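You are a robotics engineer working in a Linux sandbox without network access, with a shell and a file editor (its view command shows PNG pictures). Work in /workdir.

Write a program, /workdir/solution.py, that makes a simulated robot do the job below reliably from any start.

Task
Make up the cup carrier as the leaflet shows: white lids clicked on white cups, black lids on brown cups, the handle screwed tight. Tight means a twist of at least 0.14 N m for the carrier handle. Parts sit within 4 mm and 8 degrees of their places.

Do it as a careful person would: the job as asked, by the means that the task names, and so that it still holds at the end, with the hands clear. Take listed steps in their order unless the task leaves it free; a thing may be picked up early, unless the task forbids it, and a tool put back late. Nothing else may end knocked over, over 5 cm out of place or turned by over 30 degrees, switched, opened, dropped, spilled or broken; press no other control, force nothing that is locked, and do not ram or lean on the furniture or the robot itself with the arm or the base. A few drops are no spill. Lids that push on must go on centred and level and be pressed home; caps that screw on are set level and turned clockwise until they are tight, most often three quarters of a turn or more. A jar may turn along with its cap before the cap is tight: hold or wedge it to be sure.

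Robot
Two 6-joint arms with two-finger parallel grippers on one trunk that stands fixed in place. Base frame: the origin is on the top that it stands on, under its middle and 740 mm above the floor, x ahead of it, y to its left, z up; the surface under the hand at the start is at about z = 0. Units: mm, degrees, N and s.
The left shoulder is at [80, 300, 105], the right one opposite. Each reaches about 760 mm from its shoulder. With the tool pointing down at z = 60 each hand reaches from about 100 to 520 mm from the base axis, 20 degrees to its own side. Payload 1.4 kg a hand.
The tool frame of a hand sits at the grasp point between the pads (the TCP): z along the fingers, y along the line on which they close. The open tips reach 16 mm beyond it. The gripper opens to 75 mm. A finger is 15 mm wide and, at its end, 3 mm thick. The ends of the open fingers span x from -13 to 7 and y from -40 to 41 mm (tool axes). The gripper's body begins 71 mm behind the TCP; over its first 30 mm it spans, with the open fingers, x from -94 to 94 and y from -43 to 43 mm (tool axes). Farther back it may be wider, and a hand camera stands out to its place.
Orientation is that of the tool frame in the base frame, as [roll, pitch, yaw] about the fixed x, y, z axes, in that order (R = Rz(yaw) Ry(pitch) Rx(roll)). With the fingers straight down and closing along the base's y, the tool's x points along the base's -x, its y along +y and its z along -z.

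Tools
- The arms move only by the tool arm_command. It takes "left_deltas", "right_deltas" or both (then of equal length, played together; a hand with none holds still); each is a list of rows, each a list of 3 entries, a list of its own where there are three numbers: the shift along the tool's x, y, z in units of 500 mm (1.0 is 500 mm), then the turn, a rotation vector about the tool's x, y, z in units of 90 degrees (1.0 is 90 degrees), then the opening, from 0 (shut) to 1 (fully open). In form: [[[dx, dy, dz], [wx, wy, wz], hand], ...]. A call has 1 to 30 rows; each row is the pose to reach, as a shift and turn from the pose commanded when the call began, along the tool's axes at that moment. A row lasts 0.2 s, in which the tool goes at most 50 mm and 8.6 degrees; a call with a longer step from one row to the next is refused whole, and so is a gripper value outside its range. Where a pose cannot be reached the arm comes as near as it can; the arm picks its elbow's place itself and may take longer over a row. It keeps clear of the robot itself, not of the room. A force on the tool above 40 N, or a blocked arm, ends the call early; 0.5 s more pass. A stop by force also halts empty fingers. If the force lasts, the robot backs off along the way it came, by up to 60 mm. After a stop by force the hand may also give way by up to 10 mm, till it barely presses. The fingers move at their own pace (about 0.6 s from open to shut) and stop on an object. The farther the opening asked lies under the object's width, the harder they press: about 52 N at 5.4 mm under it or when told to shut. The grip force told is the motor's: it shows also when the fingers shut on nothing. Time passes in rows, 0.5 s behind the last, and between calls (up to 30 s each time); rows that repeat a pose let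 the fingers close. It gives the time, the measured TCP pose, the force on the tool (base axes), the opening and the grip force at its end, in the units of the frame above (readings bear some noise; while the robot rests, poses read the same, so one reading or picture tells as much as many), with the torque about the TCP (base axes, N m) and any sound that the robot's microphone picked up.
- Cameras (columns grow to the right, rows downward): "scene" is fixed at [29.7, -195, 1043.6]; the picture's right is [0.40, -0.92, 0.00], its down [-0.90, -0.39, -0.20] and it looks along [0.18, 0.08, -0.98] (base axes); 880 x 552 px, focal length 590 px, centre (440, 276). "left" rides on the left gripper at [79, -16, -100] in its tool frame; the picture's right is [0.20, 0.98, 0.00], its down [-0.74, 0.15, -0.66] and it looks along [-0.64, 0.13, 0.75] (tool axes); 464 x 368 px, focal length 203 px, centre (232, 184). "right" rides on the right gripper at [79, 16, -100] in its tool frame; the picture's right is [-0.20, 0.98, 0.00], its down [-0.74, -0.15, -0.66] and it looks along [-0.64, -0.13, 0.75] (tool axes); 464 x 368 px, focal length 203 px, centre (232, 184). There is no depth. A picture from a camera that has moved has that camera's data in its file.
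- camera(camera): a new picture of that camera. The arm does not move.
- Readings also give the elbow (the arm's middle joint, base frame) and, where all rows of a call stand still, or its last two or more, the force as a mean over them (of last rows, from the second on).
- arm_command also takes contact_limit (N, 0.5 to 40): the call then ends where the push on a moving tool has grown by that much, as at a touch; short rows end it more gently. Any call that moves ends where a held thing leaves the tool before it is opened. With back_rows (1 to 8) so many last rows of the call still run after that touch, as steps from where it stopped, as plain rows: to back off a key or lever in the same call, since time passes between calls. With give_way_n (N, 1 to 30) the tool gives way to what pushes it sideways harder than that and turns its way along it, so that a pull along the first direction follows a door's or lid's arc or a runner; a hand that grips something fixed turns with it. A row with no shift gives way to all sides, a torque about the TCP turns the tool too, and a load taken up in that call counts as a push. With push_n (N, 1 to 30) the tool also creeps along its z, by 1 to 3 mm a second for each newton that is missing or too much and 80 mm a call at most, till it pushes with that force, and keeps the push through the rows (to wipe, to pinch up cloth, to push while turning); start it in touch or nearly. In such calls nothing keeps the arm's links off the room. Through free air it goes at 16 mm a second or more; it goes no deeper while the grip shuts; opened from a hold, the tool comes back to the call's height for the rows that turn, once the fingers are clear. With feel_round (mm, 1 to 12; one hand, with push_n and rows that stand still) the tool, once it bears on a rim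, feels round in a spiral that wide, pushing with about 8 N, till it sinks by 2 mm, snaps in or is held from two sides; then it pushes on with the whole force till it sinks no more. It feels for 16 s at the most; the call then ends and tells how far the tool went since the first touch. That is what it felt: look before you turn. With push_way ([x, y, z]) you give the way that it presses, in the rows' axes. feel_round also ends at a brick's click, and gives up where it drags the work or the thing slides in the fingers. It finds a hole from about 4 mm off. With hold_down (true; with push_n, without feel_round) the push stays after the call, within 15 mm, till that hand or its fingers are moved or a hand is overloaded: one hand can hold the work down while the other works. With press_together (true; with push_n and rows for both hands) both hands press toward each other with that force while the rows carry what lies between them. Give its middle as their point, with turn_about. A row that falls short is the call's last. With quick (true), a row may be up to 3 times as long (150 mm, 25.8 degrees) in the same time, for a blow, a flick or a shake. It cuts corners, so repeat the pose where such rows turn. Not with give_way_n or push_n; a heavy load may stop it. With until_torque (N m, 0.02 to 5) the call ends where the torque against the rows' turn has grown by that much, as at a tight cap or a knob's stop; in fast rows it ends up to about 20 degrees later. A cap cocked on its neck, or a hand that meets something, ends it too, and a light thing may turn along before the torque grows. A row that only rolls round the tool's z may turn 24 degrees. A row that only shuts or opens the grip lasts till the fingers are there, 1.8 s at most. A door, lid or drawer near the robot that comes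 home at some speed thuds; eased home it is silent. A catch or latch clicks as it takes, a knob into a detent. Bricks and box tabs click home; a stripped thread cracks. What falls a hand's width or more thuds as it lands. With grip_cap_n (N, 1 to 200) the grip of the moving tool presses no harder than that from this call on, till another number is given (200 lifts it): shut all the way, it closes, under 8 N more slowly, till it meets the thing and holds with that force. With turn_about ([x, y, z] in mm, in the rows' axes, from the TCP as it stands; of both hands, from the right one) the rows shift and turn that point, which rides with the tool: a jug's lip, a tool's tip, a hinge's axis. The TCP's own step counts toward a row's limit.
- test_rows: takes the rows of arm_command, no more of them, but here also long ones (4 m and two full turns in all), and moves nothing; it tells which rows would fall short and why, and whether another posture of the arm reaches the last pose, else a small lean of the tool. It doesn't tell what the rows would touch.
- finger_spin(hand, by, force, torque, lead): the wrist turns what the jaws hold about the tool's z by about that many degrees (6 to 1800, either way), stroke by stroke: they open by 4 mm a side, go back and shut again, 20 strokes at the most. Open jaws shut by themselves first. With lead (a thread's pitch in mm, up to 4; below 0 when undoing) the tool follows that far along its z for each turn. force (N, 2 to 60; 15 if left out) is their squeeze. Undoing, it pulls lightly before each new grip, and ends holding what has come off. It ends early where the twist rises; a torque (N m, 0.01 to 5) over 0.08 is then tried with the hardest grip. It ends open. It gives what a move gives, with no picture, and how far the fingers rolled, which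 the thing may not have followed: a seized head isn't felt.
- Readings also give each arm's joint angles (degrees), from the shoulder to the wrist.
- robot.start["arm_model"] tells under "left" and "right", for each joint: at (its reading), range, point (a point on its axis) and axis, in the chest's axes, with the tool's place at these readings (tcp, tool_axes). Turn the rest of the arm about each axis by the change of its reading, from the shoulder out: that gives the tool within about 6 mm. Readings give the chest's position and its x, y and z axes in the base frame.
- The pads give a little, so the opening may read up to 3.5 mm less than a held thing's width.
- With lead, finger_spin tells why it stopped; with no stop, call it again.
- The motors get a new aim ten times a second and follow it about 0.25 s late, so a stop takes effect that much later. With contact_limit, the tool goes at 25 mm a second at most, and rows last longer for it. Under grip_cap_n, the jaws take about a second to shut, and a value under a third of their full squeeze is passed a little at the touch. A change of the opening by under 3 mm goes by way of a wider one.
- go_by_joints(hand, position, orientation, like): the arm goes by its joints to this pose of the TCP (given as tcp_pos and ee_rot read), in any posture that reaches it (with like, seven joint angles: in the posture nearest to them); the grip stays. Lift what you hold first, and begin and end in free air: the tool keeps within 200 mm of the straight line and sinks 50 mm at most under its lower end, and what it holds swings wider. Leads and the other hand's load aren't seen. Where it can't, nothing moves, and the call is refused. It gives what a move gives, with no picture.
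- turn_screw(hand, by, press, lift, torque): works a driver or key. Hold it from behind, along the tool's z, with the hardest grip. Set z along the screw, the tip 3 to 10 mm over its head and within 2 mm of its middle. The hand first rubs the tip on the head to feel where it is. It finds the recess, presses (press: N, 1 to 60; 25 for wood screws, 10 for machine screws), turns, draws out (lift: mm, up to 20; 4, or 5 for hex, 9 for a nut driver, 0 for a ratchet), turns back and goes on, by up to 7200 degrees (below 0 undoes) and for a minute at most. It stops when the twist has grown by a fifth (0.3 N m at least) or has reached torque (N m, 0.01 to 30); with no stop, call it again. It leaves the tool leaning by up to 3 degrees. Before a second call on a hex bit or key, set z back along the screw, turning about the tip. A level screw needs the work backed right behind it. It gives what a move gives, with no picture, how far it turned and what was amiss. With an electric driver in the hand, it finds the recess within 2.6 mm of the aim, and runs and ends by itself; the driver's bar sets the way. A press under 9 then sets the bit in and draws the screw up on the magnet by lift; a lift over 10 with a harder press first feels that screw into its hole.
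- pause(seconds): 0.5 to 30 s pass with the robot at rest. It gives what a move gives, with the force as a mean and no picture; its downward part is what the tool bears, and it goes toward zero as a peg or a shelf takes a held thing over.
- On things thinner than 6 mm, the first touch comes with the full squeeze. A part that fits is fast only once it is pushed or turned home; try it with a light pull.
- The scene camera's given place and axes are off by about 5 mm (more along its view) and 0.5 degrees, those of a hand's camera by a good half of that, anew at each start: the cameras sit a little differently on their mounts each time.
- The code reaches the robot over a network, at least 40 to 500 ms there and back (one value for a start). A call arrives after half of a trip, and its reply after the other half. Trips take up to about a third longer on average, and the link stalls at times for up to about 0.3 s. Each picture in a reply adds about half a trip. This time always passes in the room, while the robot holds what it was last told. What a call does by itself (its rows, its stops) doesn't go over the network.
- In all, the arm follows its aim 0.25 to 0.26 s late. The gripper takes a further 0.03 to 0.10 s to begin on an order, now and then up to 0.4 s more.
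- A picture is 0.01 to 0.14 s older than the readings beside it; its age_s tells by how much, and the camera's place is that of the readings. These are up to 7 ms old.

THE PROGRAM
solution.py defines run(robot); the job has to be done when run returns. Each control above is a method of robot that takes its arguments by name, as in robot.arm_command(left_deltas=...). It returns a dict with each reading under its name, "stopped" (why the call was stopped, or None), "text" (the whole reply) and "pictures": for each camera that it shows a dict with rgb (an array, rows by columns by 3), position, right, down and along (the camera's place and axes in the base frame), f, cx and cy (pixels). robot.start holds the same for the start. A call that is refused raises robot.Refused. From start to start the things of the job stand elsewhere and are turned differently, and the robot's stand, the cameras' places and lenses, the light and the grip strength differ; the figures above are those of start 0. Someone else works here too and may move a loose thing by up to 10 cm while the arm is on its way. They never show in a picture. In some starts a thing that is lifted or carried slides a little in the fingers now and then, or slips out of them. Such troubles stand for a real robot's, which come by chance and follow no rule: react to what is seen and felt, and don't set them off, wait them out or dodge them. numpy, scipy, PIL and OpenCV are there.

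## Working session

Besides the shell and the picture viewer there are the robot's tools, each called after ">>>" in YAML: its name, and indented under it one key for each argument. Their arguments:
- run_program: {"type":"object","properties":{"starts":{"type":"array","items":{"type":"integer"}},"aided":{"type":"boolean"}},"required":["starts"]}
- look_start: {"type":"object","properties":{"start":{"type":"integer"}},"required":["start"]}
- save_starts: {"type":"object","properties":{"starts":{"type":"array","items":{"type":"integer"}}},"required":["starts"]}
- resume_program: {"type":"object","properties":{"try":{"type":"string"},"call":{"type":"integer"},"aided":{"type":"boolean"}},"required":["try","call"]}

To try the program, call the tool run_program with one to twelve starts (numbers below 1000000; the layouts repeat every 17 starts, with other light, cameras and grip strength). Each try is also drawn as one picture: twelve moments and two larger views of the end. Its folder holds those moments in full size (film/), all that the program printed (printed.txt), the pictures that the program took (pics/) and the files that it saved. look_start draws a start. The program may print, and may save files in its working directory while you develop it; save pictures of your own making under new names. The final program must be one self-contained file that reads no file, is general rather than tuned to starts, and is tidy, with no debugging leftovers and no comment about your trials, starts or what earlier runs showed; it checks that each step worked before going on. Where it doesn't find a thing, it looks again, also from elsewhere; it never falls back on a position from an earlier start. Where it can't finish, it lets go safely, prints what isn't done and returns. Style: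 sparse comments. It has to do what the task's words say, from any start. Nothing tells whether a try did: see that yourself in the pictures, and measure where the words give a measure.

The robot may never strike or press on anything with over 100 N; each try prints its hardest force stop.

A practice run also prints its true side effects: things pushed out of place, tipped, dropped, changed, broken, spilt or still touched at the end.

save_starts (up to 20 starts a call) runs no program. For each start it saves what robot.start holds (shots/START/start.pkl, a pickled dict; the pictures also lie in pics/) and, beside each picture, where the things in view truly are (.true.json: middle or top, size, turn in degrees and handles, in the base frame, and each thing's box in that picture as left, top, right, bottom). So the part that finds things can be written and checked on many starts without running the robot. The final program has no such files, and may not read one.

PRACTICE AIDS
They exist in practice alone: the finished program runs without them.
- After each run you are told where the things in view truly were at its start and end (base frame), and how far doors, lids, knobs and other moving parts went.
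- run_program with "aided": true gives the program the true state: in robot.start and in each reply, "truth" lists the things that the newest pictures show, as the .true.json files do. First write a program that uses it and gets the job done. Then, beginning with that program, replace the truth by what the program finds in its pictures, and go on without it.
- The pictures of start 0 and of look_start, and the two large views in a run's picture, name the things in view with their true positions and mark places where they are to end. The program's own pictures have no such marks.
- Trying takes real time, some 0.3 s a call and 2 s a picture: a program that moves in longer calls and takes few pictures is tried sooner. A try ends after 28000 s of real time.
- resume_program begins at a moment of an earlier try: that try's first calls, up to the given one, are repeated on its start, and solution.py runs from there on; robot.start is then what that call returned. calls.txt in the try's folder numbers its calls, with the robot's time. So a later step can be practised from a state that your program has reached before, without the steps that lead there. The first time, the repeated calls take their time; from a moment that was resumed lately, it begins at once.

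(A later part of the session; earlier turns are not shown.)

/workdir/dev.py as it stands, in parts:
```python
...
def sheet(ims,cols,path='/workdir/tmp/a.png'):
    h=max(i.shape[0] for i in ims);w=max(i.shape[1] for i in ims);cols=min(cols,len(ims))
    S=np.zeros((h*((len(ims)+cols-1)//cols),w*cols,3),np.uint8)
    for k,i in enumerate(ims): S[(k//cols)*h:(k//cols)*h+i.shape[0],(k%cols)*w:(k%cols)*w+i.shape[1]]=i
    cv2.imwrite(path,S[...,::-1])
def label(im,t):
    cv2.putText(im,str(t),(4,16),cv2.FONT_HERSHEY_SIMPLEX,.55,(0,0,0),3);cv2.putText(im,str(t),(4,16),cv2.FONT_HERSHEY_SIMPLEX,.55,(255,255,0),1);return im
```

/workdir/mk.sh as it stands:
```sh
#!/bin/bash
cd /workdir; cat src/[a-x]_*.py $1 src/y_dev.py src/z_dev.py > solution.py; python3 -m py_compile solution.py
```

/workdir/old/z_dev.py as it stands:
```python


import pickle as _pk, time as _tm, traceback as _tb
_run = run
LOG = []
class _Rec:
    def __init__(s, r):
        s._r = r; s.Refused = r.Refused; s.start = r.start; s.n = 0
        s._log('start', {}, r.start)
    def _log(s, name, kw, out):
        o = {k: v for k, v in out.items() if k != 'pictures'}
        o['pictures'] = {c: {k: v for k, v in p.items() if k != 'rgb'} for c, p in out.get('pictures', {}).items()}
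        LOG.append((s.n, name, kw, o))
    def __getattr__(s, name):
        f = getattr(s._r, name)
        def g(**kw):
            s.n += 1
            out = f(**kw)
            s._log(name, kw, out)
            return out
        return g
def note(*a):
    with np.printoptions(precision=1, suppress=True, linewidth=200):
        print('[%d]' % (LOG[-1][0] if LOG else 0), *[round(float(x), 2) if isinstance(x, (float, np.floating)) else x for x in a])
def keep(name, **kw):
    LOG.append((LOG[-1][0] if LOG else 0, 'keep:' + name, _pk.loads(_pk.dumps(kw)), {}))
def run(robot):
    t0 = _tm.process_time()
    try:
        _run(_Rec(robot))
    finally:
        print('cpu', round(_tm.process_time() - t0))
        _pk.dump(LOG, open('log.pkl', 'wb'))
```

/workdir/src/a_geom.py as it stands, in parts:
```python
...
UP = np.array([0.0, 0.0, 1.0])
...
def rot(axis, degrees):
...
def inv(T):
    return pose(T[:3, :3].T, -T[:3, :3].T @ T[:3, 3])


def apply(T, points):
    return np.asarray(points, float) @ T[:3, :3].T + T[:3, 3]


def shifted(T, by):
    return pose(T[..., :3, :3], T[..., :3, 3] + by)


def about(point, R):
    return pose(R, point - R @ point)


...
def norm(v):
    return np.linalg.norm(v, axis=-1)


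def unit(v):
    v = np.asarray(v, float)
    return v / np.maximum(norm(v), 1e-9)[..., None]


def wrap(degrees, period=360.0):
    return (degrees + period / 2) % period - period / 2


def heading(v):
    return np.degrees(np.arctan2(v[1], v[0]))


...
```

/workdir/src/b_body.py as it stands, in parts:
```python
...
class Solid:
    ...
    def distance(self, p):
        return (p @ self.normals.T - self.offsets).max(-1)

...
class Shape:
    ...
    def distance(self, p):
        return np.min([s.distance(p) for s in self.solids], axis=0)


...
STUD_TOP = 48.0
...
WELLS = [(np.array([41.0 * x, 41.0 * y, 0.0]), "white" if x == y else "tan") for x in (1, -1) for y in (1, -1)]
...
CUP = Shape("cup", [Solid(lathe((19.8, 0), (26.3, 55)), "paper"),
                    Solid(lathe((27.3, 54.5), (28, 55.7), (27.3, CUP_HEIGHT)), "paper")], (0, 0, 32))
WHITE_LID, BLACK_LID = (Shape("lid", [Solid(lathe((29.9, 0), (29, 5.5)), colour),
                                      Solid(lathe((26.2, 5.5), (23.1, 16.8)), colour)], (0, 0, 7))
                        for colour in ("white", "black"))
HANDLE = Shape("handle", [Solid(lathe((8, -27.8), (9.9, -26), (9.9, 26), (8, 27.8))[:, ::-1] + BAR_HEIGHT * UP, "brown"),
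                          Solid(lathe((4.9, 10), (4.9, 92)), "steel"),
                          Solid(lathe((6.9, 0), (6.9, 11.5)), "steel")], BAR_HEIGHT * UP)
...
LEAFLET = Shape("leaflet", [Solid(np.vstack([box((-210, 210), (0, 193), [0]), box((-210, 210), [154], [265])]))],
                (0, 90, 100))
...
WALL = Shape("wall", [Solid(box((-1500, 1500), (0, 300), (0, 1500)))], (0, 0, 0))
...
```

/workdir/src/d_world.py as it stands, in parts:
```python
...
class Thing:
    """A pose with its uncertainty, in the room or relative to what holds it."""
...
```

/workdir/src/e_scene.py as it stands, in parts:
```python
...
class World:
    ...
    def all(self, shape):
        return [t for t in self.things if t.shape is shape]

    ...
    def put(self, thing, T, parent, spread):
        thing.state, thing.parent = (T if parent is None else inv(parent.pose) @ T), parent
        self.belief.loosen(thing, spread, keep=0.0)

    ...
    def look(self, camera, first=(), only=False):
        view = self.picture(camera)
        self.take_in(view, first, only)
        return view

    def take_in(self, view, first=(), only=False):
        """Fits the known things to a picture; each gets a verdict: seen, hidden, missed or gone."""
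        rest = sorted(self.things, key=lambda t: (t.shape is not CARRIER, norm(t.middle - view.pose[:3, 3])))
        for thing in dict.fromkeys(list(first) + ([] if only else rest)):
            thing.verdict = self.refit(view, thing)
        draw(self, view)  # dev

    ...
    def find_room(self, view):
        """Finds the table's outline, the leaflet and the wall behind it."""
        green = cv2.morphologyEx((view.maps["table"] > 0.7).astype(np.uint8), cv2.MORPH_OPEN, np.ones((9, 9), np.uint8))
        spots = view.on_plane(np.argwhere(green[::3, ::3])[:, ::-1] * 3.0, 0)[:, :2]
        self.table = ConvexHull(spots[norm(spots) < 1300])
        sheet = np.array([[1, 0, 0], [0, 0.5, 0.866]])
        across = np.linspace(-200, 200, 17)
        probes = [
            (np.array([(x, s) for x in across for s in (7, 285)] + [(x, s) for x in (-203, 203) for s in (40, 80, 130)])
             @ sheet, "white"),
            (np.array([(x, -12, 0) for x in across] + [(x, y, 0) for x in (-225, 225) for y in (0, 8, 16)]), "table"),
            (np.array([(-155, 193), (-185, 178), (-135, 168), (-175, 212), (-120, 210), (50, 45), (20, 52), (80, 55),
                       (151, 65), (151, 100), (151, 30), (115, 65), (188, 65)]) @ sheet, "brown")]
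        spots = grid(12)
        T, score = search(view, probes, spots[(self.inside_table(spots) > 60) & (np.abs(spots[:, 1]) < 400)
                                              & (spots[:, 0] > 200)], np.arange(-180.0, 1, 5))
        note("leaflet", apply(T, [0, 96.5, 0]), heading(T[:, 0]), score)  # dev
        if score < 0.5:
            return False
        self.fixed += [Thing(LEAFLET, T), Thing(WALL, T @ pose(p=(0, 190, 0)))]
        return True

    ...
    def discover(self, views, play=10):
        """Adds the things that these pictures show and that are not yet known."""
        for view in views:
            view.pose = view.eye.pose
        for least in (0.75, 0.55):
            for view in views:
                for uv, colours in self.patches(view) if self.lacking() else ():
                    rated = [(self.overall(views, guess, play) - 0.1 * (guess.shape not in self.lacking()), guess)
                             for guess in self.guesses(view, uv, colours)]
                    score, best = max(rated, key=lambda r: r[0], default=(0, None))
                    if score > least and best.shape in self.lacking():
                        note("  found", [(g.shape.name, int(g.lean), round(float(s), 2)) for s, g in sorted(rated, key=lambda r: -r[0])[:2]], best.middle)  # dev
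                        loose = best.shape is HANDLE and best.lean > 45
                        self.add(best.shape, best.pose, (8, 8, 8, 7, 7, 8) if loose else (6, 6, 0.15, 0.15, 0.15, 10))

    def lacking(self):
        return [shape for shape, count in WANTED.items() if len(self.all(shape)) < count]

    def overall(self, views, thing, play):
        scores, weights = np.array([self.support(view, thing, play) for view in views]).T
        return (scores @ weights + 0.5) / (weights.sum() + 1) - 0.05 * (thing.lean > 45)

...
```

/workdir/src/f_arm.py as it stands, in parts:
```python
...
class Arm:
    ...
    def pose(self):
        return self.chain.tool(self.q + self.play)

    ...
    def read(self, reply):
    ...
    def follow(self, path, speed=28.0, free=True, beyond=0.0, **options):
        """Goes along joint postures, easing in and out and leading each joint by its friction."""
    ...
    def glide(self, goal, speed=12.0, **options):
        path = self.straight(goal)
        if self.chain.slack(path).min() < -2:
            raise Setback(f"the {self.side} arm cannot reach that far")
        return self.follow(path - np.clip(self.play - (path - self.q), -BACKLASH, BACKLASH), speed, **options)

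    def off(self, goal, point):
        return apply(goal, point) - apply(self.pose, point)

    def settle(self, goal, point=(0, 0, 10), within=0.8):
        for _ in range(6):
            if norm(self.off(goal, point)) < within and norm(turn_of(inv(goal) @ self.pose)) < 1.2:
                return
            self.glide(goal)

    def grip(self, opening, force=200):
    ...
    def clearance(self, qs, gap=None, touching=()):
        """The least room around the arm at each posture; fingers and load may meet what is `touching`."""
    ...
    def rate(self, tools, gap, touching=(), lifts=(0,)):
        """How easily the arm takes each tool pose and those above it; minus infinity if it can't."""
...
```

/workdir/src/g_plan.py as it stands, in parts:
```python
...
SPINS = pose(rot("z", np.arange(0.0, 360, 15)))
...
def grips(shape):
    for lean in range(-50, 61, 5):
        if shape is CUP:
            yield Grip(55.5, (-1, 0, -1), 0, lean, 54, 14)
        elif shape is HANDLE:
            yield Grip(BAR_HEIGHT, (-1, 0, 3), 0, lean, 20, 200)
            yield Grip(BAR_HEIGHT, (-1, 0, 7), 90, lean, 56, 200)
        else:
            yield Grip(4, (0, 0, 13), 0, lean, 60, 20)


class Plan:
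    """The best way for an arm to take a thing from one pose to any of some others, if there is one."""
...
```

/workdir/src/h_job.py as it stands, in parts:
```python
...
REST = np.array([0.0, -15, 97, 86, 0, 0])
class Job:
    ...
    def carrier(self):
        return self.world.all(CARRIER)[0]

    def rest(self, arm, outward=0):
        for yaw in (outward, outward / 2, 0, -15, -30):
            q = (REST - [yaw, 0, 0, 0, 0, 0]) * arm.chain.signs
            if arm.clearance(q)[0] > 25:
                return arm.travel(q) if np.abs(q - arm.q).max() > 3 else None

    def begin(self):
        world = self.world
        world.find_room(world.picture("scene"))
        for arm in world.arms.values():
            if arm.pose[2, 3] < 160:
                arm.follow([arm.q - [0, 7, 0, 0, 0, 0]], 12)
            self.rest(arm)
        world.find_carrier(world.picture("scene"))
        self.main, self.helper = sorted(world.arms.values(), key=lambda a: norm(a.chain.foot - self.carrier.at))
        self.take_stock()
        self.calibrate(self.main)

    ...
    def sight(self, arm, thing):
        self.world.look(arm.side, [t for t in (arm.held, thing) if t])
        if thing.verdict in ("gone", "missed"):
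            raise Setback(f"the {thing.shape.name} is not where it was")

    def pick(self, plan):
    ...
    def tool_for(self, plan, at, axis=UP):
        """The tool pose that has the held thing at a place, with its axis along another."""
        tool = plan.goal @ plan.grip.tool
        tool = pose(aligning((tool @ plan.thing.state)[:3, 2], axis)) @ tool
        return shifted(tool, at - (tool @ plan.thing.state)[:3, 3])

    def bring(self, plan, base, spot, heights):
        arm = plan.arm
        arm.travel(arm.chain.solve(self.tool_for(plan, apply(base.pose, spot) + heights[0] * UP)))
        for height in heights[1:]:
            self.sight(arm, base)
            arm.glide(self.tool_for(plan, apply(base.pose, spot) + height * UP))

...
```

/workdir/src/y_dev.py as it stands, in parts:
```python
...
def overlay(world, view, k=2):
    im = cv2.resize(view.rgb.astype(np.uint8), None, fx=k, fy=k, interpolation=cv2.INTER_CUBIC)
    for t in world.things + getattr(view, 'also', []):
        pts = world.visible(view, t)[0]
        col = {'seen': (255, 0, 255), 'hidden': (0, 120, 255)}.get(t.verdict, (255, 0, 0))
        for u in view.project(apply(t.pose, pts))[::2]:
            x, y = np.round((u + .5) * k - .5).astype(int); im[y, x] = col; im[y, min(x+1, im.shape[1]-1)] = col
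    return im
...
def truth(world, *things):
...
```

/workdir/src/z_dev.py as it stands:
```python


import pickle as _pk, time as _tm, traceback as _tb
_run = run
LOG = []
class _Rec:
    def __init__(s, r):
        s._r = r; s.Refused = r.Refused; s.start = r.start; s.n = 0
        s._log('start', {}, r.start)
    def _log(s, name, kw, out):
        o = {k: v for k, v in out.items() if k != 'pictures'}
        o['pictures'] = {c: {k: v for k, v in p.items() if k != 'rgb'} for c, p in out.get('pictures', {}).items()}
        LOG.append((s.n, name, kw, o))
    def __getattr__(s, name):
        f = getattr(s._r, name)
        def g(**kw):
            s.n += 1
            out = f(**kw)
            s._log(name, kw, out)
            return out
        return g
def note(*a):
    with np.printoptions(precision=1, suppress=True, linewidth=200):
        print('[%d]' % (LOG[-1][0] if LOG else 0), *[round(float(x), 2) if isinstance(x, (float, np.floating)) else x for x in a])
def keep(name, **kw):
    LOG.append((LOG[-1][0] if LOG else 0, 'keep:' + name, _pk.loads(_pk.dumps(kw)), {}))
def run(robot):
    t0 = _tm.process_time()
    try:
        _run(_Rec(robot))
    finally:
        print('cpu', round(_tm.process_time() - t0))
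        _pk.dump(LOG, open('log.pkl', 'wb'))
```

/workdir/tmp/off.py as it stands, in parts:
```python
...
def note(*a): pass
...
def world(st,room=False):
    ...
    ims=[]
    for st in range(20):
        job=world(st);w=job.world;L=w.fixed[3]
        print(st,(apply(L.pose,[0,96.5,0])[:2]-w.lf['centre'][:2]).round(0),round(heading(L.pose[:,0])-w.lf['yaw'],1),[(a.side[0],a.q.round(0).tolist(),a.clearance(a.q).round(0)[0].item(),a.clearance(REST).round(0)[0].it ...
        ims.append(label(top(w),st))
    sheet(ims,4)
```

View /workdir/tmp/a.png

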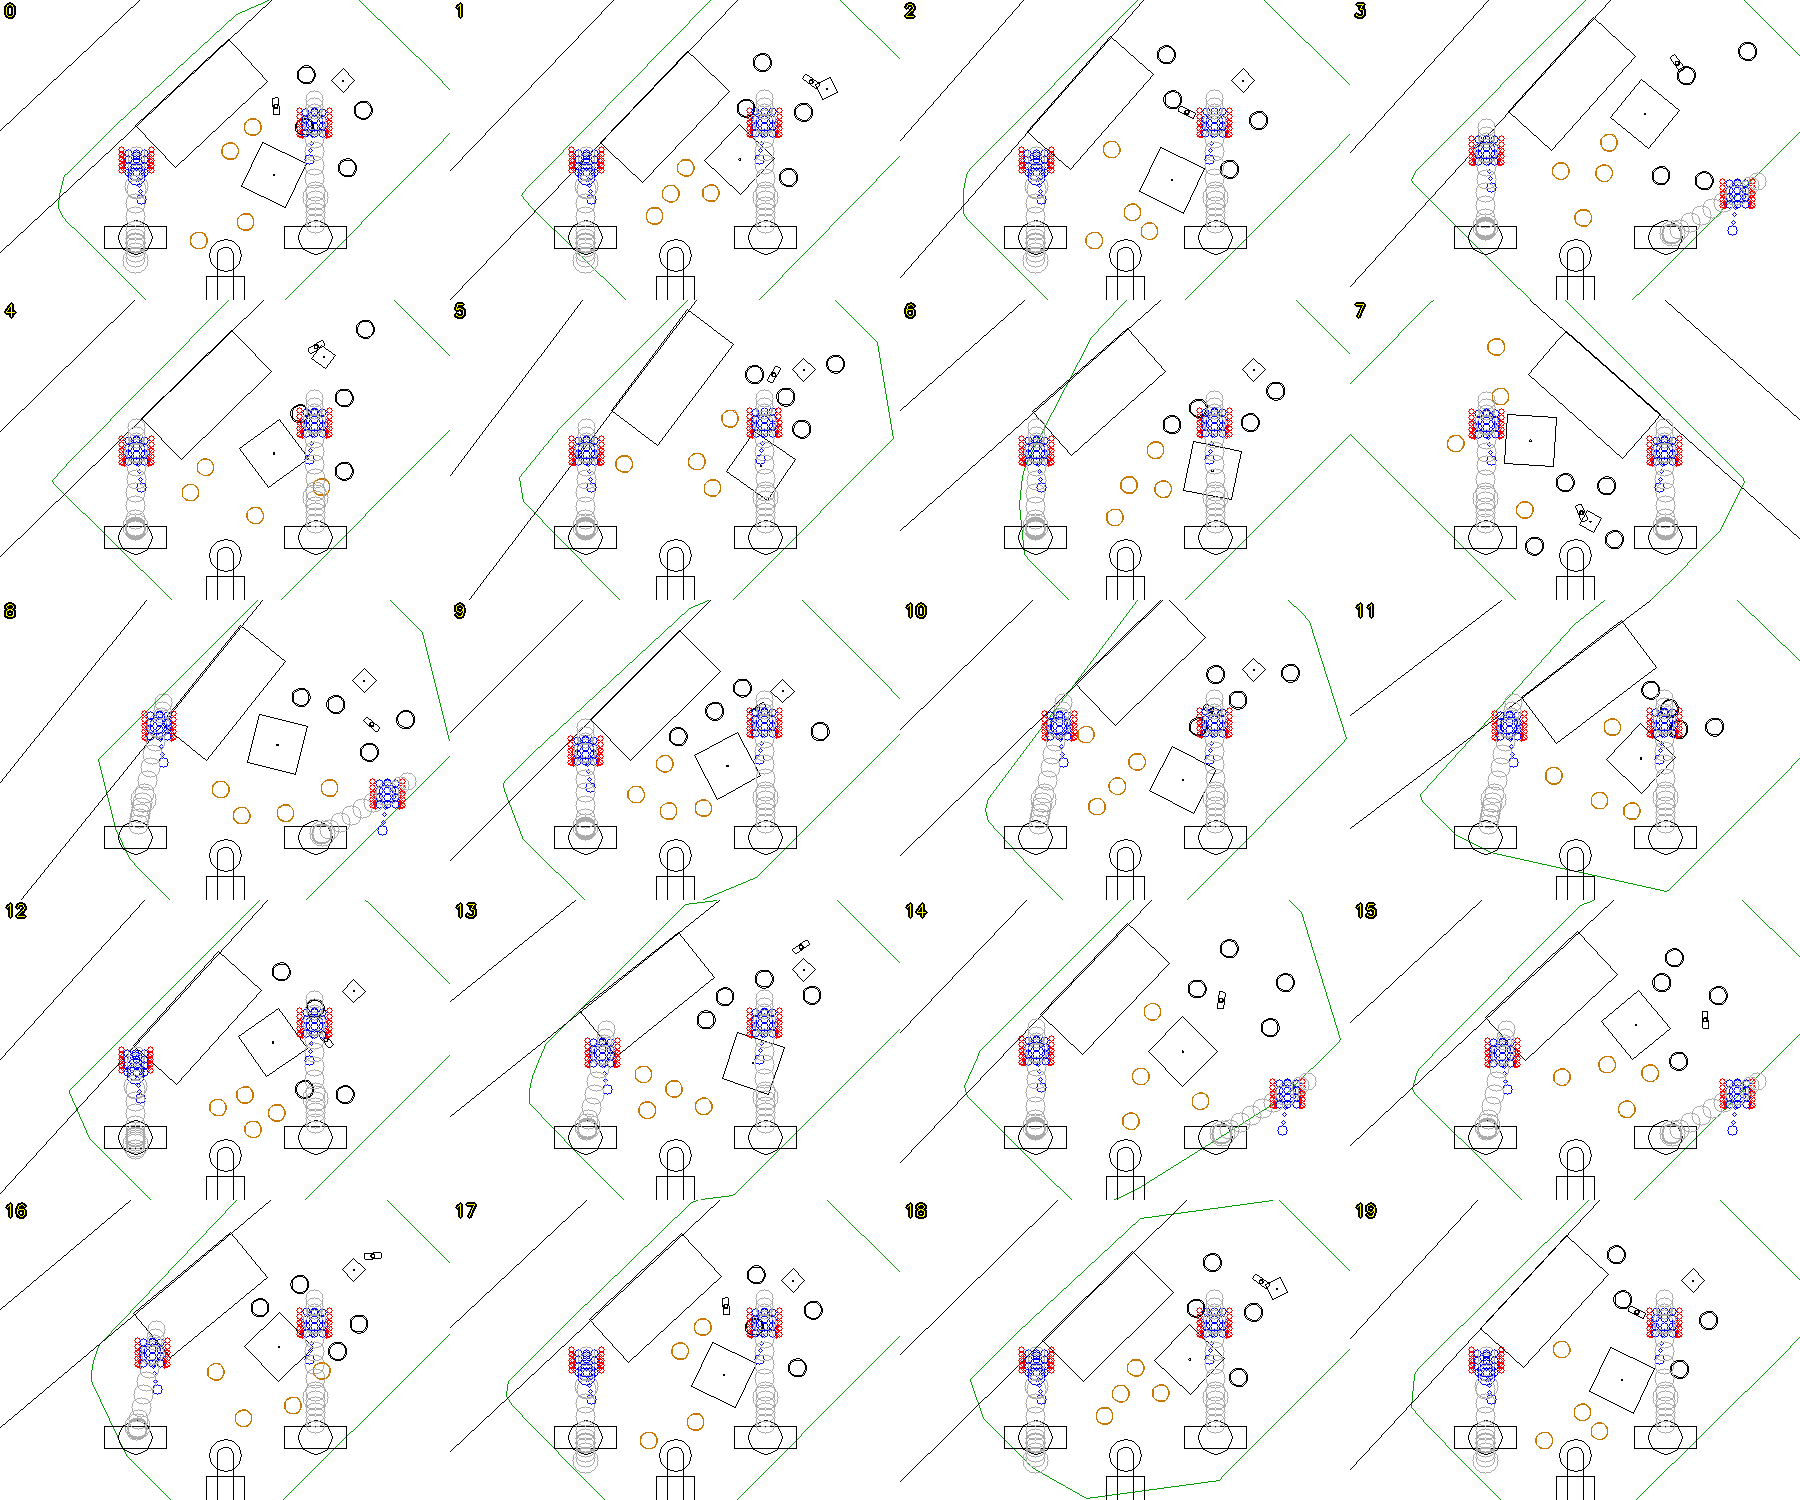

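```bash
cd /workdir && python3 - <<'E'
s=open('src/e_scene.py').read()
s=s.replace('''        self.fixed += [Thing(LEAFLET, T), Thing(WALL, T @ pose(p=(0, 190, 0)))]
''','''        corners = np.c_[self.table.points, np.zeros(len(self.table.points))][self.table.vertices]
        sides = np.roll(corners, 1, 0) - corners
        R = rot("z", max(heading(T[:, 0]) + np.arange(-13, 14), key=lambda yaw: norm(sides) @ np.exp(
            -(wrap(heading(sides.T) - yaw, 90) / 3) ** 2)))
        self.fixed.append(Thing(LEAFLET, T))
        balls = np.vstack([np.vstack(arm.balls(arm.q, arm.gap)) for arm in self.arms.values()])
        free = np.r_[np.vstack([corners, apply(T, LEAFLET.points)]) @ R[:, 1], balls @ [*R[:, 1], 1]]
        self.fixed.append(Thing(WALL, pose(R, free.max() * R[:, 1])))
''')
s=s.replace("- 0.05 * (thing.lean > 45)","- 0.08 * (thing.lean > 45)")
s=s.replace('''        for view in views:
            view.pose = view.eye.pose
        for least''','''        known = len(self.things)
        for view in views:
            view.pose = view.eye.pose
        for least''')
s=s.replace('''(6, 6, 0.15, 0.15, 0.15, 10))
''','''(6, 6, 0.15, 0.15, 0.15, 10))
        for view in views:
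            view.pose = view.eye.pose
            self.take_in(view, self.things[known:], only=True)
''')
open('src/e_scene.py','w').write(s)
s=open('src/h_job.py').read()
s=s.replace('''            if arm.pose[2, 3] < 160:
                arm.follow([arm.q - [0, 7, 0, 0, 0, 0]], 12)
            self.rest(arm)
''','''            self.get_clear(arm)
            self.rest(arm)
''')
s=s.replace('''    def begin(self):''','''    def get_clear(self, arm):
        """Draws the hand back from the leaflet if it is beside it, then up."""
        hand = np.vstack(arm.balls(arm.q, arm.gap)[:2])[:, :3]
        if any(LEAFLET.distance(apply(inv(t.pose), hand)).min() < 90 for t in self.world.fixed if t.shape is LEAFLET):
            out = (arm.pose[:3, 3] - arm.chain.foot) * [1, 1, 0]
            arm.glide(shifted(arm.pose, -unit(out) * np.clip(norm(out) - 180, 0, 110)))
        if arm.pose[2, 3] < 160:
            arm.follow([arm.q - [0, 8, 0, 0, 0, 0]], 12)

    def begin(self):''')
s=s.replace('''        for yaw in (outward, outward / 2, 0, -15, -30):
            q = (REST - [yaw, 0, 0, 0, 0, 0]) * arm.chain.signs
            if arm.clearance(q)[0] > 25:''','''        for yaw in (outward, outward / 2, 0, -12, -24, -36):
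            q = (REST - [yaw, 0, 0, 0, 0, 0]) * arm.chain.signs
            if arm.clearance(q)[0] > 25:''')
open('src/h_job.py','w').write(s)
s=open('tmp/off.py').read()
a=s.index("        print(st,(apply");b=s.index("        ims.append")
s=s[:a]+'''        W=w.fixed[4];a=job.helper;print(st,round(heading(W.pose[:,0])),round(norm(W.at)),a.clearance(a.q).round(0),a.clearance(REST).round(0),end=' ')
        for a in w.arms.values(): a.q=REST.copy()
        t0=time.time()
        for t in w.things:
            if t.shape in (CUP,WHITE_LID,HANDLE):
                out=[]
                for a in (job.main,job.helper):
                    job.main.q=(REST-[75,0,0,0,0,0])*job.main.chain.signs
                    spots=[(0,0,40)] if t.shape is HANDLE else [at+(6 if t.shape is CUP else 60)*UP for at,_ in WELLS[::3]]
                    ps=[Plan(a,t,t.pose,shifted(SPINS,apply(job.carrier.pose,sp)),lift=45) for sp in spots]
                    p=min(ps,key=lambda p:p.score);out.append(f'{p.grip.lean}({-p.score:.0f})' if p else 'X')
                    if p and p.score>-12: break
                print(t.shape.name[0]+':'+'/'.join(out),end=' ')
        print(round(time.time()-t0))
'''+s[b:]
s=s.replace("range(20)","range(17)")
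open('tmp/off.py','w').write(s)
E
rm tmp/room*.pkl; python3 tmp/off.py; ./mk.sh tmp/e1.py
```

```text
0 -45 568 [30.] [55.] c:10(11) c:10(14)/40(14) c:15(12)/40(13) c:15(11) l:20(7) l:10(7) l:10(6) l:30(8) h:30(7) 12
1 -45 520 [3.] [21.] c:10(11) c:10(11) c:10(11) c:10(12) l:20(7) l:10(7) l:25(7) l:35(10) h:40(10) 13
2 -44 572 [17.] [51.] c:5(14)/35(16) c:20(11) c:10(12)/35(14) c:10(11) l:10(18)/X l:10(7) l:15(7) l:45(17)/X h:30(9) 22
3 -45 583 [27.] [60.] c:25(12) c:25(11) c:25(11) c:25(12) l:20(7) l:X/X l:45(13)/X l:20(8) h:55(10) 14
4 -45 595 [6.] [60.] c:10(11) c:25(12) c:20(12) c:10(10) l:15(8) l:X/X l:20(7) l:10(8) h:60(14)/X 12
5 -45 574 [18.] [60.] c:10(10) c:35(12) c:15(10) c:10(11) l:45(19)/X l:10(7) l:30(9) l:40(13)/X h:40(9) 12
6 -44 594 [5.] [60.] c:10(10) c:10(11) c:10(10) c:10(11) l:10(8) l:15(7) l:25(9) l:10(7) 11
7 -134 586 [4.] [60.] c:15(12) c:25(11) c:55(18)/X c:15(10) l:10(10) l:20(9) l:20(10) l:20(7) h:25(9) 16
8 -45 537 [-27.] [42.] c:10(11) c:10(14)/40(14) c:15(10) c:15(11) l:15(7) l:30(8) l:20(7) l:20(7) h:30(9) 13
9 -46 575 [2.] [60.] c:10(11) c:20(11) c:20(11) c:10(10) l:15(7) l:20(9) l:20(9) l:15(6) h:30(9) 11
10 -45 570 [22.] [60.] c:10(11) c:10(12) c:35(15)/35(11) c:10(12) l:30(11) l:40(12)/X l:10(10) l:0(12)/X h:25(9) 24
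11 -44 534 [-10.] [40.] c:10(12) c:20(11) c:10(10) c:20(11) l:25(8) l:10(7) l:15(6) l:15(7) 12
12 -45 527 [12.] [18.] c:10(13)/40(16) c:15(11) c:15(11) c:20(12)/40(17) l:15(7) l:10(7) l:10(8) l:30(10) h:25(8) 14
13 -45 570 [8.] [60.] c:10(10) c:10(11) c:20(11) c:15(11) l:15(7) l:25(8) l:25(8) l:20(8) h:X/X 12
14 -45 589 [9.] [60.] c:25(11) c:15(11) c:10(12)/55(15) c:10(12) l:20(9) l:20(6) l:30(9) l:45(17)/X h:30(7) 10
15 -45 576 [-5.] [60.] c:15(11) c:20(11) c:20(11) c:15(12) l:20(8) l:15(8) l:20(11) l:40(10) h:30(7) 10
16 -45 575 [10.] [60.] c:15(11) c:15(11) c:20(10) c:10(13)/45(14) l:20(8) l:10(8) l:15(6) l:25(7) h:60(12)/X 12
```

>>> run_program:
  starts: [8]
  aided: true

```text
start 8: the program ran to its end; ended at 165 s after 94 calls; force stops 0; side effects: none; picture: runs/008_start8/film.png
truly, at the start (base frame, mm): cup carrier middle [369.0, -173.0, 24.0], turned 166.0 degrees; tasting cup middle [225.0, -347.0, 29.0], turned 160.0 degrees; tasting cup middle [141.0, -200.0, 29.0], turned -63.0 degrees; tasting cup middle [220.0, 16.0, 29.0], turned -176.0 degrees; tasting cup middle [133.0, -54.0, 29.0], turned 47.0 degrees; sip lid middle [527.0, -252.0, 9.0], turned -30.0 degrees; sip lid middle [344.0, -480.0, 9.0], turned 89.0 degrees; sip lid middle [453.0, -601.0, 9.0], turned -43.0 degrees; sip lid middle [503.0, -368.0, 9.0], turned -70.0 degrees; carrier handle middle [437.0, -488.0, 55.0], turned 50.0 degrees; leaflet middle [545.0, 8.0, 133.0], turned -38.0 degrees; peg block middle [583.0, -463.0, 13.0], turned -45.0 degrees
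truly, at the end (base frame, mm): cup carrier middle [369.0, -173.0, 24.0], turned 166.0 degrees; tasting cup middle [321.0, -204.0, 35.0], turned -106.0 degrees; tasting cup middle [141.0, -200.0, 29.0], turned -63.0 degrees; tasting cup middle [133.0, -54.0, 29.0], turned 47.0 degrees; sip lid middle [321.0, -204.0, 67.0], turned -28.0 degrees; sip lid middle [344.0, -480.0, 9.0], turned 89.0 degrees; sip lid middle [453.0, -601.0, 9.0], turned -43.0 degrees; sip lid middle [503.0, -368.0, 9.0], turned -70.0 degrees; carrier handle middle [437.0, -488.0, 55.0], turned 50.0 degrees; leaflet middle [545.0, 8.0, 133.0], turned -38.0 degrees; peg block middle [583.0, -463.0, 13.0], turned -45.0 degrees
.95), ('lid', 0, 0.37)] [ 212.6 -344.7   32. ]
[21]   found [('lid', 0, 0.93), ('lid', 180, 0.67)] [ 514.3 -249.5    7. ]
[21]   found [('lid', 0, 0.94), ('lid', 180, 0.79)] [ 333.2 -479.2    7. ]
[21]   found [('cup', 0, 0.93), ('cup', 82, 0.46)] [121.5 -54.5  32. ]
[21]   found [('lid', 0, 0.92), ('lid', 180, 0.67)] [ 492.2 -367.7    7. ]
[21]   found [('cup', 0, 0.94), ('cup', 180, 0.41)] [206.9  19.6  32. ]
[21]   found [('cup', 0, 0.94), ('cup', 180, 0.41)] [ 129.4 -201.3   32. ]
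[21]   found [('handle', 0, 0.88), ('handle', 88, 0.16)] [ 426.3 -488.3  100. ]
[21]   found [('block', 0, 0.67), ('handle', 88, 0.24)] [ 575.5 -464.3   10. ]
[31] [('carrier', 'thing'), ('lid', 'white'), ('cup', 'white'), ('lid', 'white'), ('lid', 'black'), ('cup', 'tan'), ('lid', 'black'), ('cup', 'white'), ('cup', 'tan'), ('handle', 'brown'), ('block', 'brown')]
[40] gripped cup 10 45.6 8.9 [ 0.1 -0.1  0.2]
[42] in hand [-1.3  0.7  0.6] [-1.   1.   0.8] 45.6
[53] 2 [ 0.  -0.2  7.9] [1.  0.2 0.9]
[54] 0 [-0.2  0.6  5.6] [0.7 0.7 0.3]
[55] -2 [0.1 0.2 4.9] [-0.1 -0.   2.4]
[56] -4 [-0.4  0.   4.7] [ 0.  -0.3  3.9]
[59] seated [-0.6  1.7  5.7] 0.16
[59]    truth tasting cup [320.0, -204.0, 35.0] mine-true [-0.3 -0.9 -0.5] {'yaw': -106.0, 'tilt': 0, 'foot_top_z': [6.0, 63.0]}
[73] gripped lid 15 59.3 16.4 [ 0.6  1.5 -0.4]
[75] in hand [-0.5 -0.1  0.1] [ 0.1 -0.3 -0.2] 59.3
[84] 1 [ 0.6 -0.2 -0.4] [ 0.5 -0.2 -0.4] 0.12 [-0.1  0.5  0.4] 59.3 seen seen
[84]    truth sip lid [321.0, -205.0, 71.0] mine-true [-0.7 -0.1  0.1] {'yaw': -28.0, 'tilt': 0, 'foot_top_z': [62.0, 80.0]}
[86] -1 [ 0.5  0.1 -0.3] [ 0.2  0.3 -0.4] 0.05 [ 0.2 -0.   0.3] 59.3 seen seen
[86]    truth sip lid [320.0, -204.0, 71.0] mine-true [ 0.  -0.6  0.1] {'yaw': -28.0, 'tilt': 0, 'foot_top_z': [62.0, 80.0]}
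[88] -3 [ 0.1 -0.2 -3.9] [ 0.4 -0.2 -3.7] 0.14 [0.1 0.7 0.9] 59.3 seen seen
[88]    truth sip lid [320.0, -205.0, 68.0] mine-true [ 0.1 -0.2 -0.2] {'yaw': -28.0, 'tilt': 0, 'foot_top_z': [59.0, 77.0]}
[89]   !! heard : snap
[90] -5 [ 0.4  0.4 -4.4] [ 0.4  0.2 -4.4] 0.27 [0.1 0.2 1.1] 59.3 seen seen
[90]    truth sip lid [321.0, -205.0, 67.0] mine-true [-0.9  0.3  0.2] {'yaw': -28.0, 'tilt': 1, 'foot_top_z': [58.0, 76.0]}
[94] [ 0.2  0.5 52.9] 1.14 seen
[94]    truth sip lid [321.0, -204.0, 67.0] mine-true [-0.9 -0.4  0.5] {'yaw': -28.0, 'tilt': 0, 'foot_top_z': [58.0, 75.0]}
[94]    truth tasting cup [321.0, -204.0, 35.0] mine-true [-1.3 -0.9 -0.4] {'yaw': -106.0, 'tilt': 0, 'foot_top_z': [6.0, 63.0]}
cpu 20
```

```bash
cd /workdir && cat > ov.py <<'E'
import sys
exec(open('/workdir/dev.py').read())
d=glob.glob(f'/workdir/runs/{int(sys.argv[1]):03d}_*')[0]
fs=sorted(glob.glob(d+'/ov*.jpg'));ns=[int(f[-8:-4]) for f in fs]
if len(sys.argv)==2: print(ns);sys.exit()
k=float(os.environ.get('K',.6));pick=[]
for a in sys.argv[2:]:
    if '-' in a: lo,hi=map(int,a.split('-'));pick+=[n for n in ns if lo<=n<=hi]
    else: pick.append(min(ns,key=lambda n:abs(n-int(a))))
ims=[]
for n in pick:
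    im=cv2.imread(fs[ns.index(n)])[...,::-1]
    if im.shape[0]==736: im=im[:540][::-1,::-1]
    ims.append(label(cv2.resize(np.ascontiguousarray(im),None,fx=k,fy=k,interpolation=cv2.INTER_AREA),n))
sheet(ims,max(1,int(1700/(928*k))))
E
sed -i 's/im\[y, x\] = col; im\[y, min(x+1, im.shape\[1\]-1)\] = col/im[y:y+2, x:x+2] = col/; s/(u + .5) \* k - .5).astype/(u + .5) * k - 1).astype/' src/y_dev.py
python3 ov.py 8 33 37 42 48 59 71 75 84 94
```

```text
(no output)
```

View /workdir/tmp/a.png

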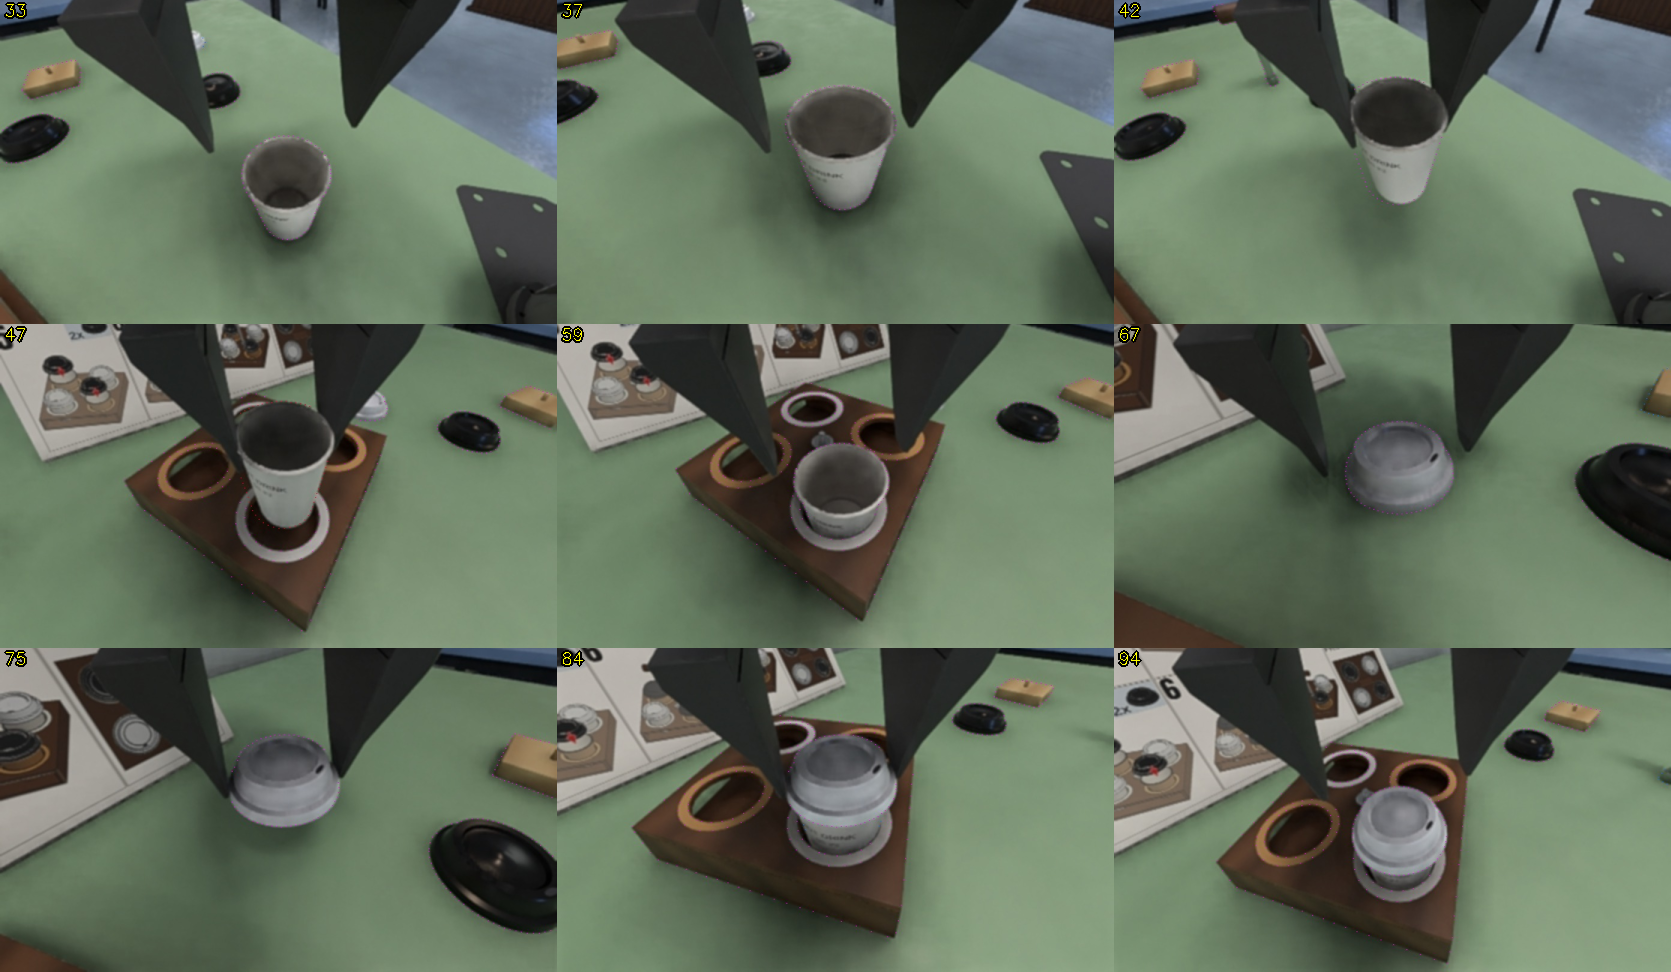

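```bash
cd /workdir && sed -i 's/0, lean, 54, 14)/0, lean, 54, 6)/' src/g_plan.py && cat > tmp/e2.py <<'E'

def run(robot):
    job = Job(robot); job.begin(); w = job.world
    h = w.all(HANDLE)[0]; car = job.carrier
    spot = STUD_TOP * UP
    plan = Plan(job.main, h, h.pose, shifted(SPINS, apply(car.pose, spot)), (car,), lift=25); arm = plan.arm
    job.pick(plan); truth(w, h)
    job.bring(plan, car, spot, (25, 12, 5))
    job.sight(arm, car); truth(w, h)
    arm.settle(job.tool_for(plan, apply(car.pose, spot) + 2 * UP), h.state[:3, 3])
    def tell(k):
        before = h.at - car.at
        w.look(arm.side, [h, car])
        note(k, before, h.at - car.at, h.lean, arm.force, (arm.torque * 1000).round(), h.verdict[0], car.verdict[0], heading(car.pose[:, 0])); truth(w, h)
        keep('stiff', aim=arm.aim, q=arm.q, f=arm.force, t=arm.torque)
    for z in (0, -2, -4, -6, -8, -10, -12, -14):
        arm.glide(job.tool_for(plan, apply(car.pose, spot) + z * UP), free=False)
        tell(z)
        if arm.force[2] > 4 or arm.heard: break
    T0 = job.tool_for(plan, apply(car.pose, spot) + z * UP)
    for a in range(10, 100, 10):
        T = about(car.at, rot('z', -a)) @ T0
        if not np.isfinite(arm.rate(T[None], 20, (car,))[0]): break
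        arm.glide(T, free=False); tell(a)
    arm.grip(50); arm.held = None; w.put(h, h.pose, car, (1, 1, 1, 2, 2, 2))
    arm.glide(shifted(arm.pose, 20 * UP)); tell('end')
E
./mk.sh tmp/e2.py
```

```text
(no output)
```

>>> run_program:
  starts: [0]
  aided: true

```text
start 0: the program ran to its end; ended at 162 s after 87 calls; force stops 0; side effects: none; picture: runs/009_start0/film.png
truly, at the start (base frame, mm): cup carrier middle [268.0, -162.0, 24.0], turned 64.0 degrees; tasting cup middle [112.0, -67.0, 29.0], turned -27.0 degrees; tasting cup middle [50.0, 89.0, 29.0], turned 94.0 degrees; tasting cup middle [428.0, -91.0, 29.0], turned 165.0 degrees; tasting cup middle [348.0, -16.0, 29.0], turned -47.0 degrees; sip lid middle [484.0, -459.0, 9.0], turned 70.0 degrees; sip lid middle [428.0, -264.0, 9.0], turned -9.0 degrees; sip lid middle [292.0, -407.0, 9.0], turned -21.0 degrees; sip lid middle [602.0, -269.0, 9.0], turned 57.0 degrees; carrier handle middle [497.0, -168.0, 55.0], turned 6.0 degrees; peg block middle [583.0, -392.0, 13.0], turned -45.0 degrees; leaflet middle [522.0, 77.0, 133.0], turned -47.0 degrees
truly, at the end (base frame, mm): cup carrier middle [270.0, -149.0, 24.0], turned 54.0 degrees; tasting cup middle [112.0, -67.0, 29.0], turned -27.0 degrees; tasting cup middle [50.0, 89.0, 29.0], turned 94.0 degrees; tasting cup middle [428.0, -91.0, 29.0], turned 165.0 degrees; tasting cup middle [348.0, -16.0, 29.0], turned -47.0 degrees; sip lid middle [484.0, -459.0, 9.0], turned 70.0 degrees; sip lid middle [428.0, -264.0, 9.0], turned -9.0 degrees; sip lid middle [292.0, -407.0, 9.0], turned -21.0 degrees; sip lid middle [602.0, -269.0, 9.0], turned 57.0 degrees; carrier handle middle [270.0, -149.0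, 97.0], turned -50.0 degrees; leaflet middle [522.0, 77.0, 133.0], turned -47.0 degrees; peg block middle [583.0, -392.0, 13.0], turned -45.0 degrees
': [42.0, 152.0]}
[66] -10 [ 0.4  0.5 41.2] [ 0.4  0.2 41.2] 0.08 [0.3 0.5 3.2] [-110.  100.  -20.] s s 64.33
[66]    truth carrier handle [267.0, -163.0, 97.0] mine-true [ 0.3  0.3 -0.5] {'yaw': 30.0, 'tilt': 0, 'foot_top_z': [42.0, 152.0]}
[68] -12 [ 0.7  0.6 41.1] [ 0.4  0.3 41.2] 0.09 [-0.1 -0.2  4.1] [-60. 180. -30.] s s 64.33
[68]    truth carrier handle [267.0, -163.0, 97.0] mine-true [ 0.3  0.4 -0.5] {'yaw': 30.0, 'tilt': 0, 'foot_top_z': [42.0, 152.0]}
[70] 10 [ 1.8  0.9 41.1] [ 0.5  0.4 41.2] 0.1 [-0.5  0.2  4.9] [-150.   40.  -10.] s s 64.32
[70]    truth carrier handle [268.0, -163.0, 97.0] mine-true [ 0.5  0.5 -0.5] {'yaw': 20.0, 'tilt': 0, 'foot_top_z': [42.0, 152.0]}
[72] 20 [ 1.5  1.1 41.1] [ 0.5  0.4 41.1] 0.26 [-1.2 -1.   2.6] [-30. -20.  50.] s s 64.32
[72]    truth carrier handle [269.0, -162.0, 97.0] mine-true [ 0.6  0.6 -0.6] {'yaw': 10.0, 'tilt': 0, 'foot_top_z': [42.0, 152.0]}
[74] 30 [ 3.7  1.2 41. ] [ 0.2  0.3 41.4] 0.17 [-0.7 -1.2  0.2] [ -20. -160.   10.] s s 62.28
[74]    truth carrier handle [272.0, -162.0, 97.0] mine-true [ 0.3  0.4 -0.3] {'yaw': -1.0, 'tilt': 0, 'foot_top_z': [42.0, 152.0]}
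[76] 40 [ 2.5  2.5 41.2] [ 0.1  0.2 41.4] 0.16 [-0.2 -1.7  1.9] [-80.  50.  20.] s s 60.59
[76]    truth carrier handle [274.0, -160.0, 97.0] mine-true [ 0.1  0.3 -0.3] {'yaw': -11.0, 'tilt': 0, 'foot_top_z': [42.0, 152.0]}
[78] 50 [ 1.2  2.8 41.4] [ 0.1  0.2 41.4] 0.09 [-0.6 -1.2  0.8] [ -10. -140.   60.] s s 59.22
[78]    truth carrier handle [275.0, -157.0, 97.0] mine-true [ 0.1  0.3 -0.3] {'yaw': -21.0, 'tilt': 0, 'foot_top_z': [42.0, 152.0]}
[80] 60 [-0.6  3.3 41.4] [ 0.1  0.2 41.3] 0.06 [ 0.5 -1.8  0.5] [   0. -110.   40.] s s 57.72
[80]    truth carrier handle [275.0, -155.0, 97.0] mine-true [ 0.1  0.3 -0.4] {'yaw': -31.0, 'tilt': 0, 'foot_top_z': [42.0, 152.0]}
[82] 70 [-1.8  2.2 41.1] [ 0.2  0.2 41.2] 0.1 [-0.1 -1.2  0.8] [-90. -90.   0.] s s 56.41
[82]    truth carrier handle [273.0, -153.0, 97.0] mine-true [ 0.1  0.1 -0.5] {'yaw': -41.0, 'tilt': 0, 'foot_top_z': [42.0, 152.0]}
[84] 80 [-3.9  4.1 41.3] [ 0.   0.1 41.2] 0.06 [ 0.7 -1.1 -0.1] [-120.  -40.   60.] s s 54.64
[84]    truth carrier handle [270.0, -149.0, 97.0] mine-true [ 0.   0.1 -0.5] {'yaw': -50.0, 'tilt': 0, 'foot_top_z': [42.0, 152.0]}
[87] end [-4.3  1.  39. ] [-2.3  2.4 39.5] 2.36 [-0.6 -1.  -0.8] [ 10. -40. -10.] s s 54.65
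[87]    truth carrier handle [270.0, -149.0, 97.0] mine-true [-0.7  0.8 -2.2] {'yaw': -50.0, 'tilt': 0, 'foot_top_z': [42.0, 152.0]}
cpu 20
```

```bash
cd /workdir && grep -v found runs/009_start0/printed.txt | head -24 | cut -c1-170; python3 ov.py 9
```

```text
[1] leaflet [506.6  79.3   0. ] -47.0 0.97
[6] carrier [ 252.5 -157.5    0. ] 63.25 0.99
[44] gripped handle 30 18.6 51.8 [ 0.1 -1.   0.5]
[46] in hand [-0.3 -0.1 -0.6] [ 0.6 -0.  -0.2] 18.6
[46]    truth carrier handle [496.0, -168.0, 105.0] mine-true [ 0.6  1.8 -0.1] {'yaw': 6.0, 'tilt': 0, 'foot_top_z': [50.0, 160.0]}
[52]    truth carrier handle [268.0, -164.0, 109.0] mine-true [ 0.8  0.8 -1.4] {'yaw': 29.0, 'tilt': 0, 'foot_top_z': [53.0, 164.0]}
[56] 0 [ 1.4 -0.5 48.9] [ 1.2 -0.4 48.7] 0.35 [0.3 0.3 0.4] [-30. -10. -20.] s s 64.34
[56]    truth carrier handle [268.0, -163.0, 105.0] mine-true [ 0.9  0.7 -1. ] {'yaw': 30.0, 'tilt': 0, 'foot_top_z': [50.0, 160.0]}
[58] -2 [-0.1 -0.1 45. ] [ 0.1 -0.2 45.2] 0.18 [ 0.6 -0.2  0.4] [20. 30. 30.] s s 64.34
[58]    truth carrier handle [267.0, -162.0, 101.0] mine-true [ 1.2 -0.1 -0.5] {'yaw': 30.0, 'tilt': 0, 'foot_top_z': [46.0, 156.0]}
[60] -4 [ 1.1 -0.  44.1] [ 0.9  0.1 44.2] 0.02 [0.8 0.2 0.3] [  0.  40. -20.] s s 64.34
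[60]    truth carrier handle [268.0, -162.0, 100.0] mine-true [ 0.9  0.1 -0.5] {'yaw': 30.0, 'tilt': 0, 'foot_top_z': [45.0, 155.0]}
[62] -6 [ 0.3 -0.4 41.4] [ 0.3  0.2 41.3] 0.07 [0.7 0.4 1.3] [-90.  40.   0.] s s 64.33
[62]    truth carrier handle [267.0, -163.0, 97.0] mine-true [ 0.3  1.2 -0.4] {'yaw': 30.0, 'tilt': 0, 'foot_top_z': [42.0, 152.0]}
[64] -8 [ 0.3  0.1 41.3] [ 0.4  0.2 41.3] 0.07 [0.5 0.6 0.6] [-70. 130. -40.] s s 64.33
[64]    truth carrier handle [267.0, -163.0, 97.0] mine-true [ 0.3  0.3 -0.4] {'yaw': 30.0, 'tilt': 0, 'foot_top_z': [42.0, 152.0]}
[66] -10 [ 0.4  0.5 41.2] [ 0.4  0.2 41.2] 0.08 [0.3 0.5 3.2] [-110.  100.  -20.] s s 64.33
[66]    truth carrier handle [267.0, -163.0, 97.0] mine-true [ 0.3  0.3 -0.5] {'yaw': 30.0, 'tilt': 0, 'foot_top_z': [42.0, 152.0]}
[68] -12 [ 0.7  0.6 41.1] [ 0.4  0.3 41.2] 0.09 [-0.1 -0.2  4.1] [-60. 180. -30.] s s 64.33
[68]    truth carrier handle [267.0, -163.0, 97.0] mine-true [ 0.3  0.4 -0.5] {'yaw': 30.0, 'tilt': 0, 'foot_top_z': [42.0, 152.0]}
[70] 10 [ 1.8  0.9 41.1] [ 0.5  0.4 41.2] 0.1 [-0.5  0.2  4.9] [-150.   40.  -10.] s s 64.32
[70]    truth carrier handle [268.0, -163.0, 97.0] mine-true [ 0.5  0.5 -0.5] {'yaw': 20.0, 'tilt': 0, 'foot_top_z': [42.0, 152.0]}
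[72] 20 [ 1.5  1.1 41.1] [ 0.5  0.4 41.1] 0.26 [-1.2 -1.   2.6] [-30. -20.  50.] s s 64.32
[72]    truth carrier handle [269.0, -162.0, 97.0] mine-true [ 0.6  0.6 -0.6] {'yaw': 10.0, 'tilt': 0, 'foot_top_z': [42.0, 152.0]}
[8, 10, 12, 14, 16, 18, 20, 22, 24, 26, 28, 30, 32, 34, 36, 46, 48, 50, 52, 56, 58, 60, 62, 64, 66, 68, 70, 72, 74, 76, 78, 80, 82, 84, 87]
```

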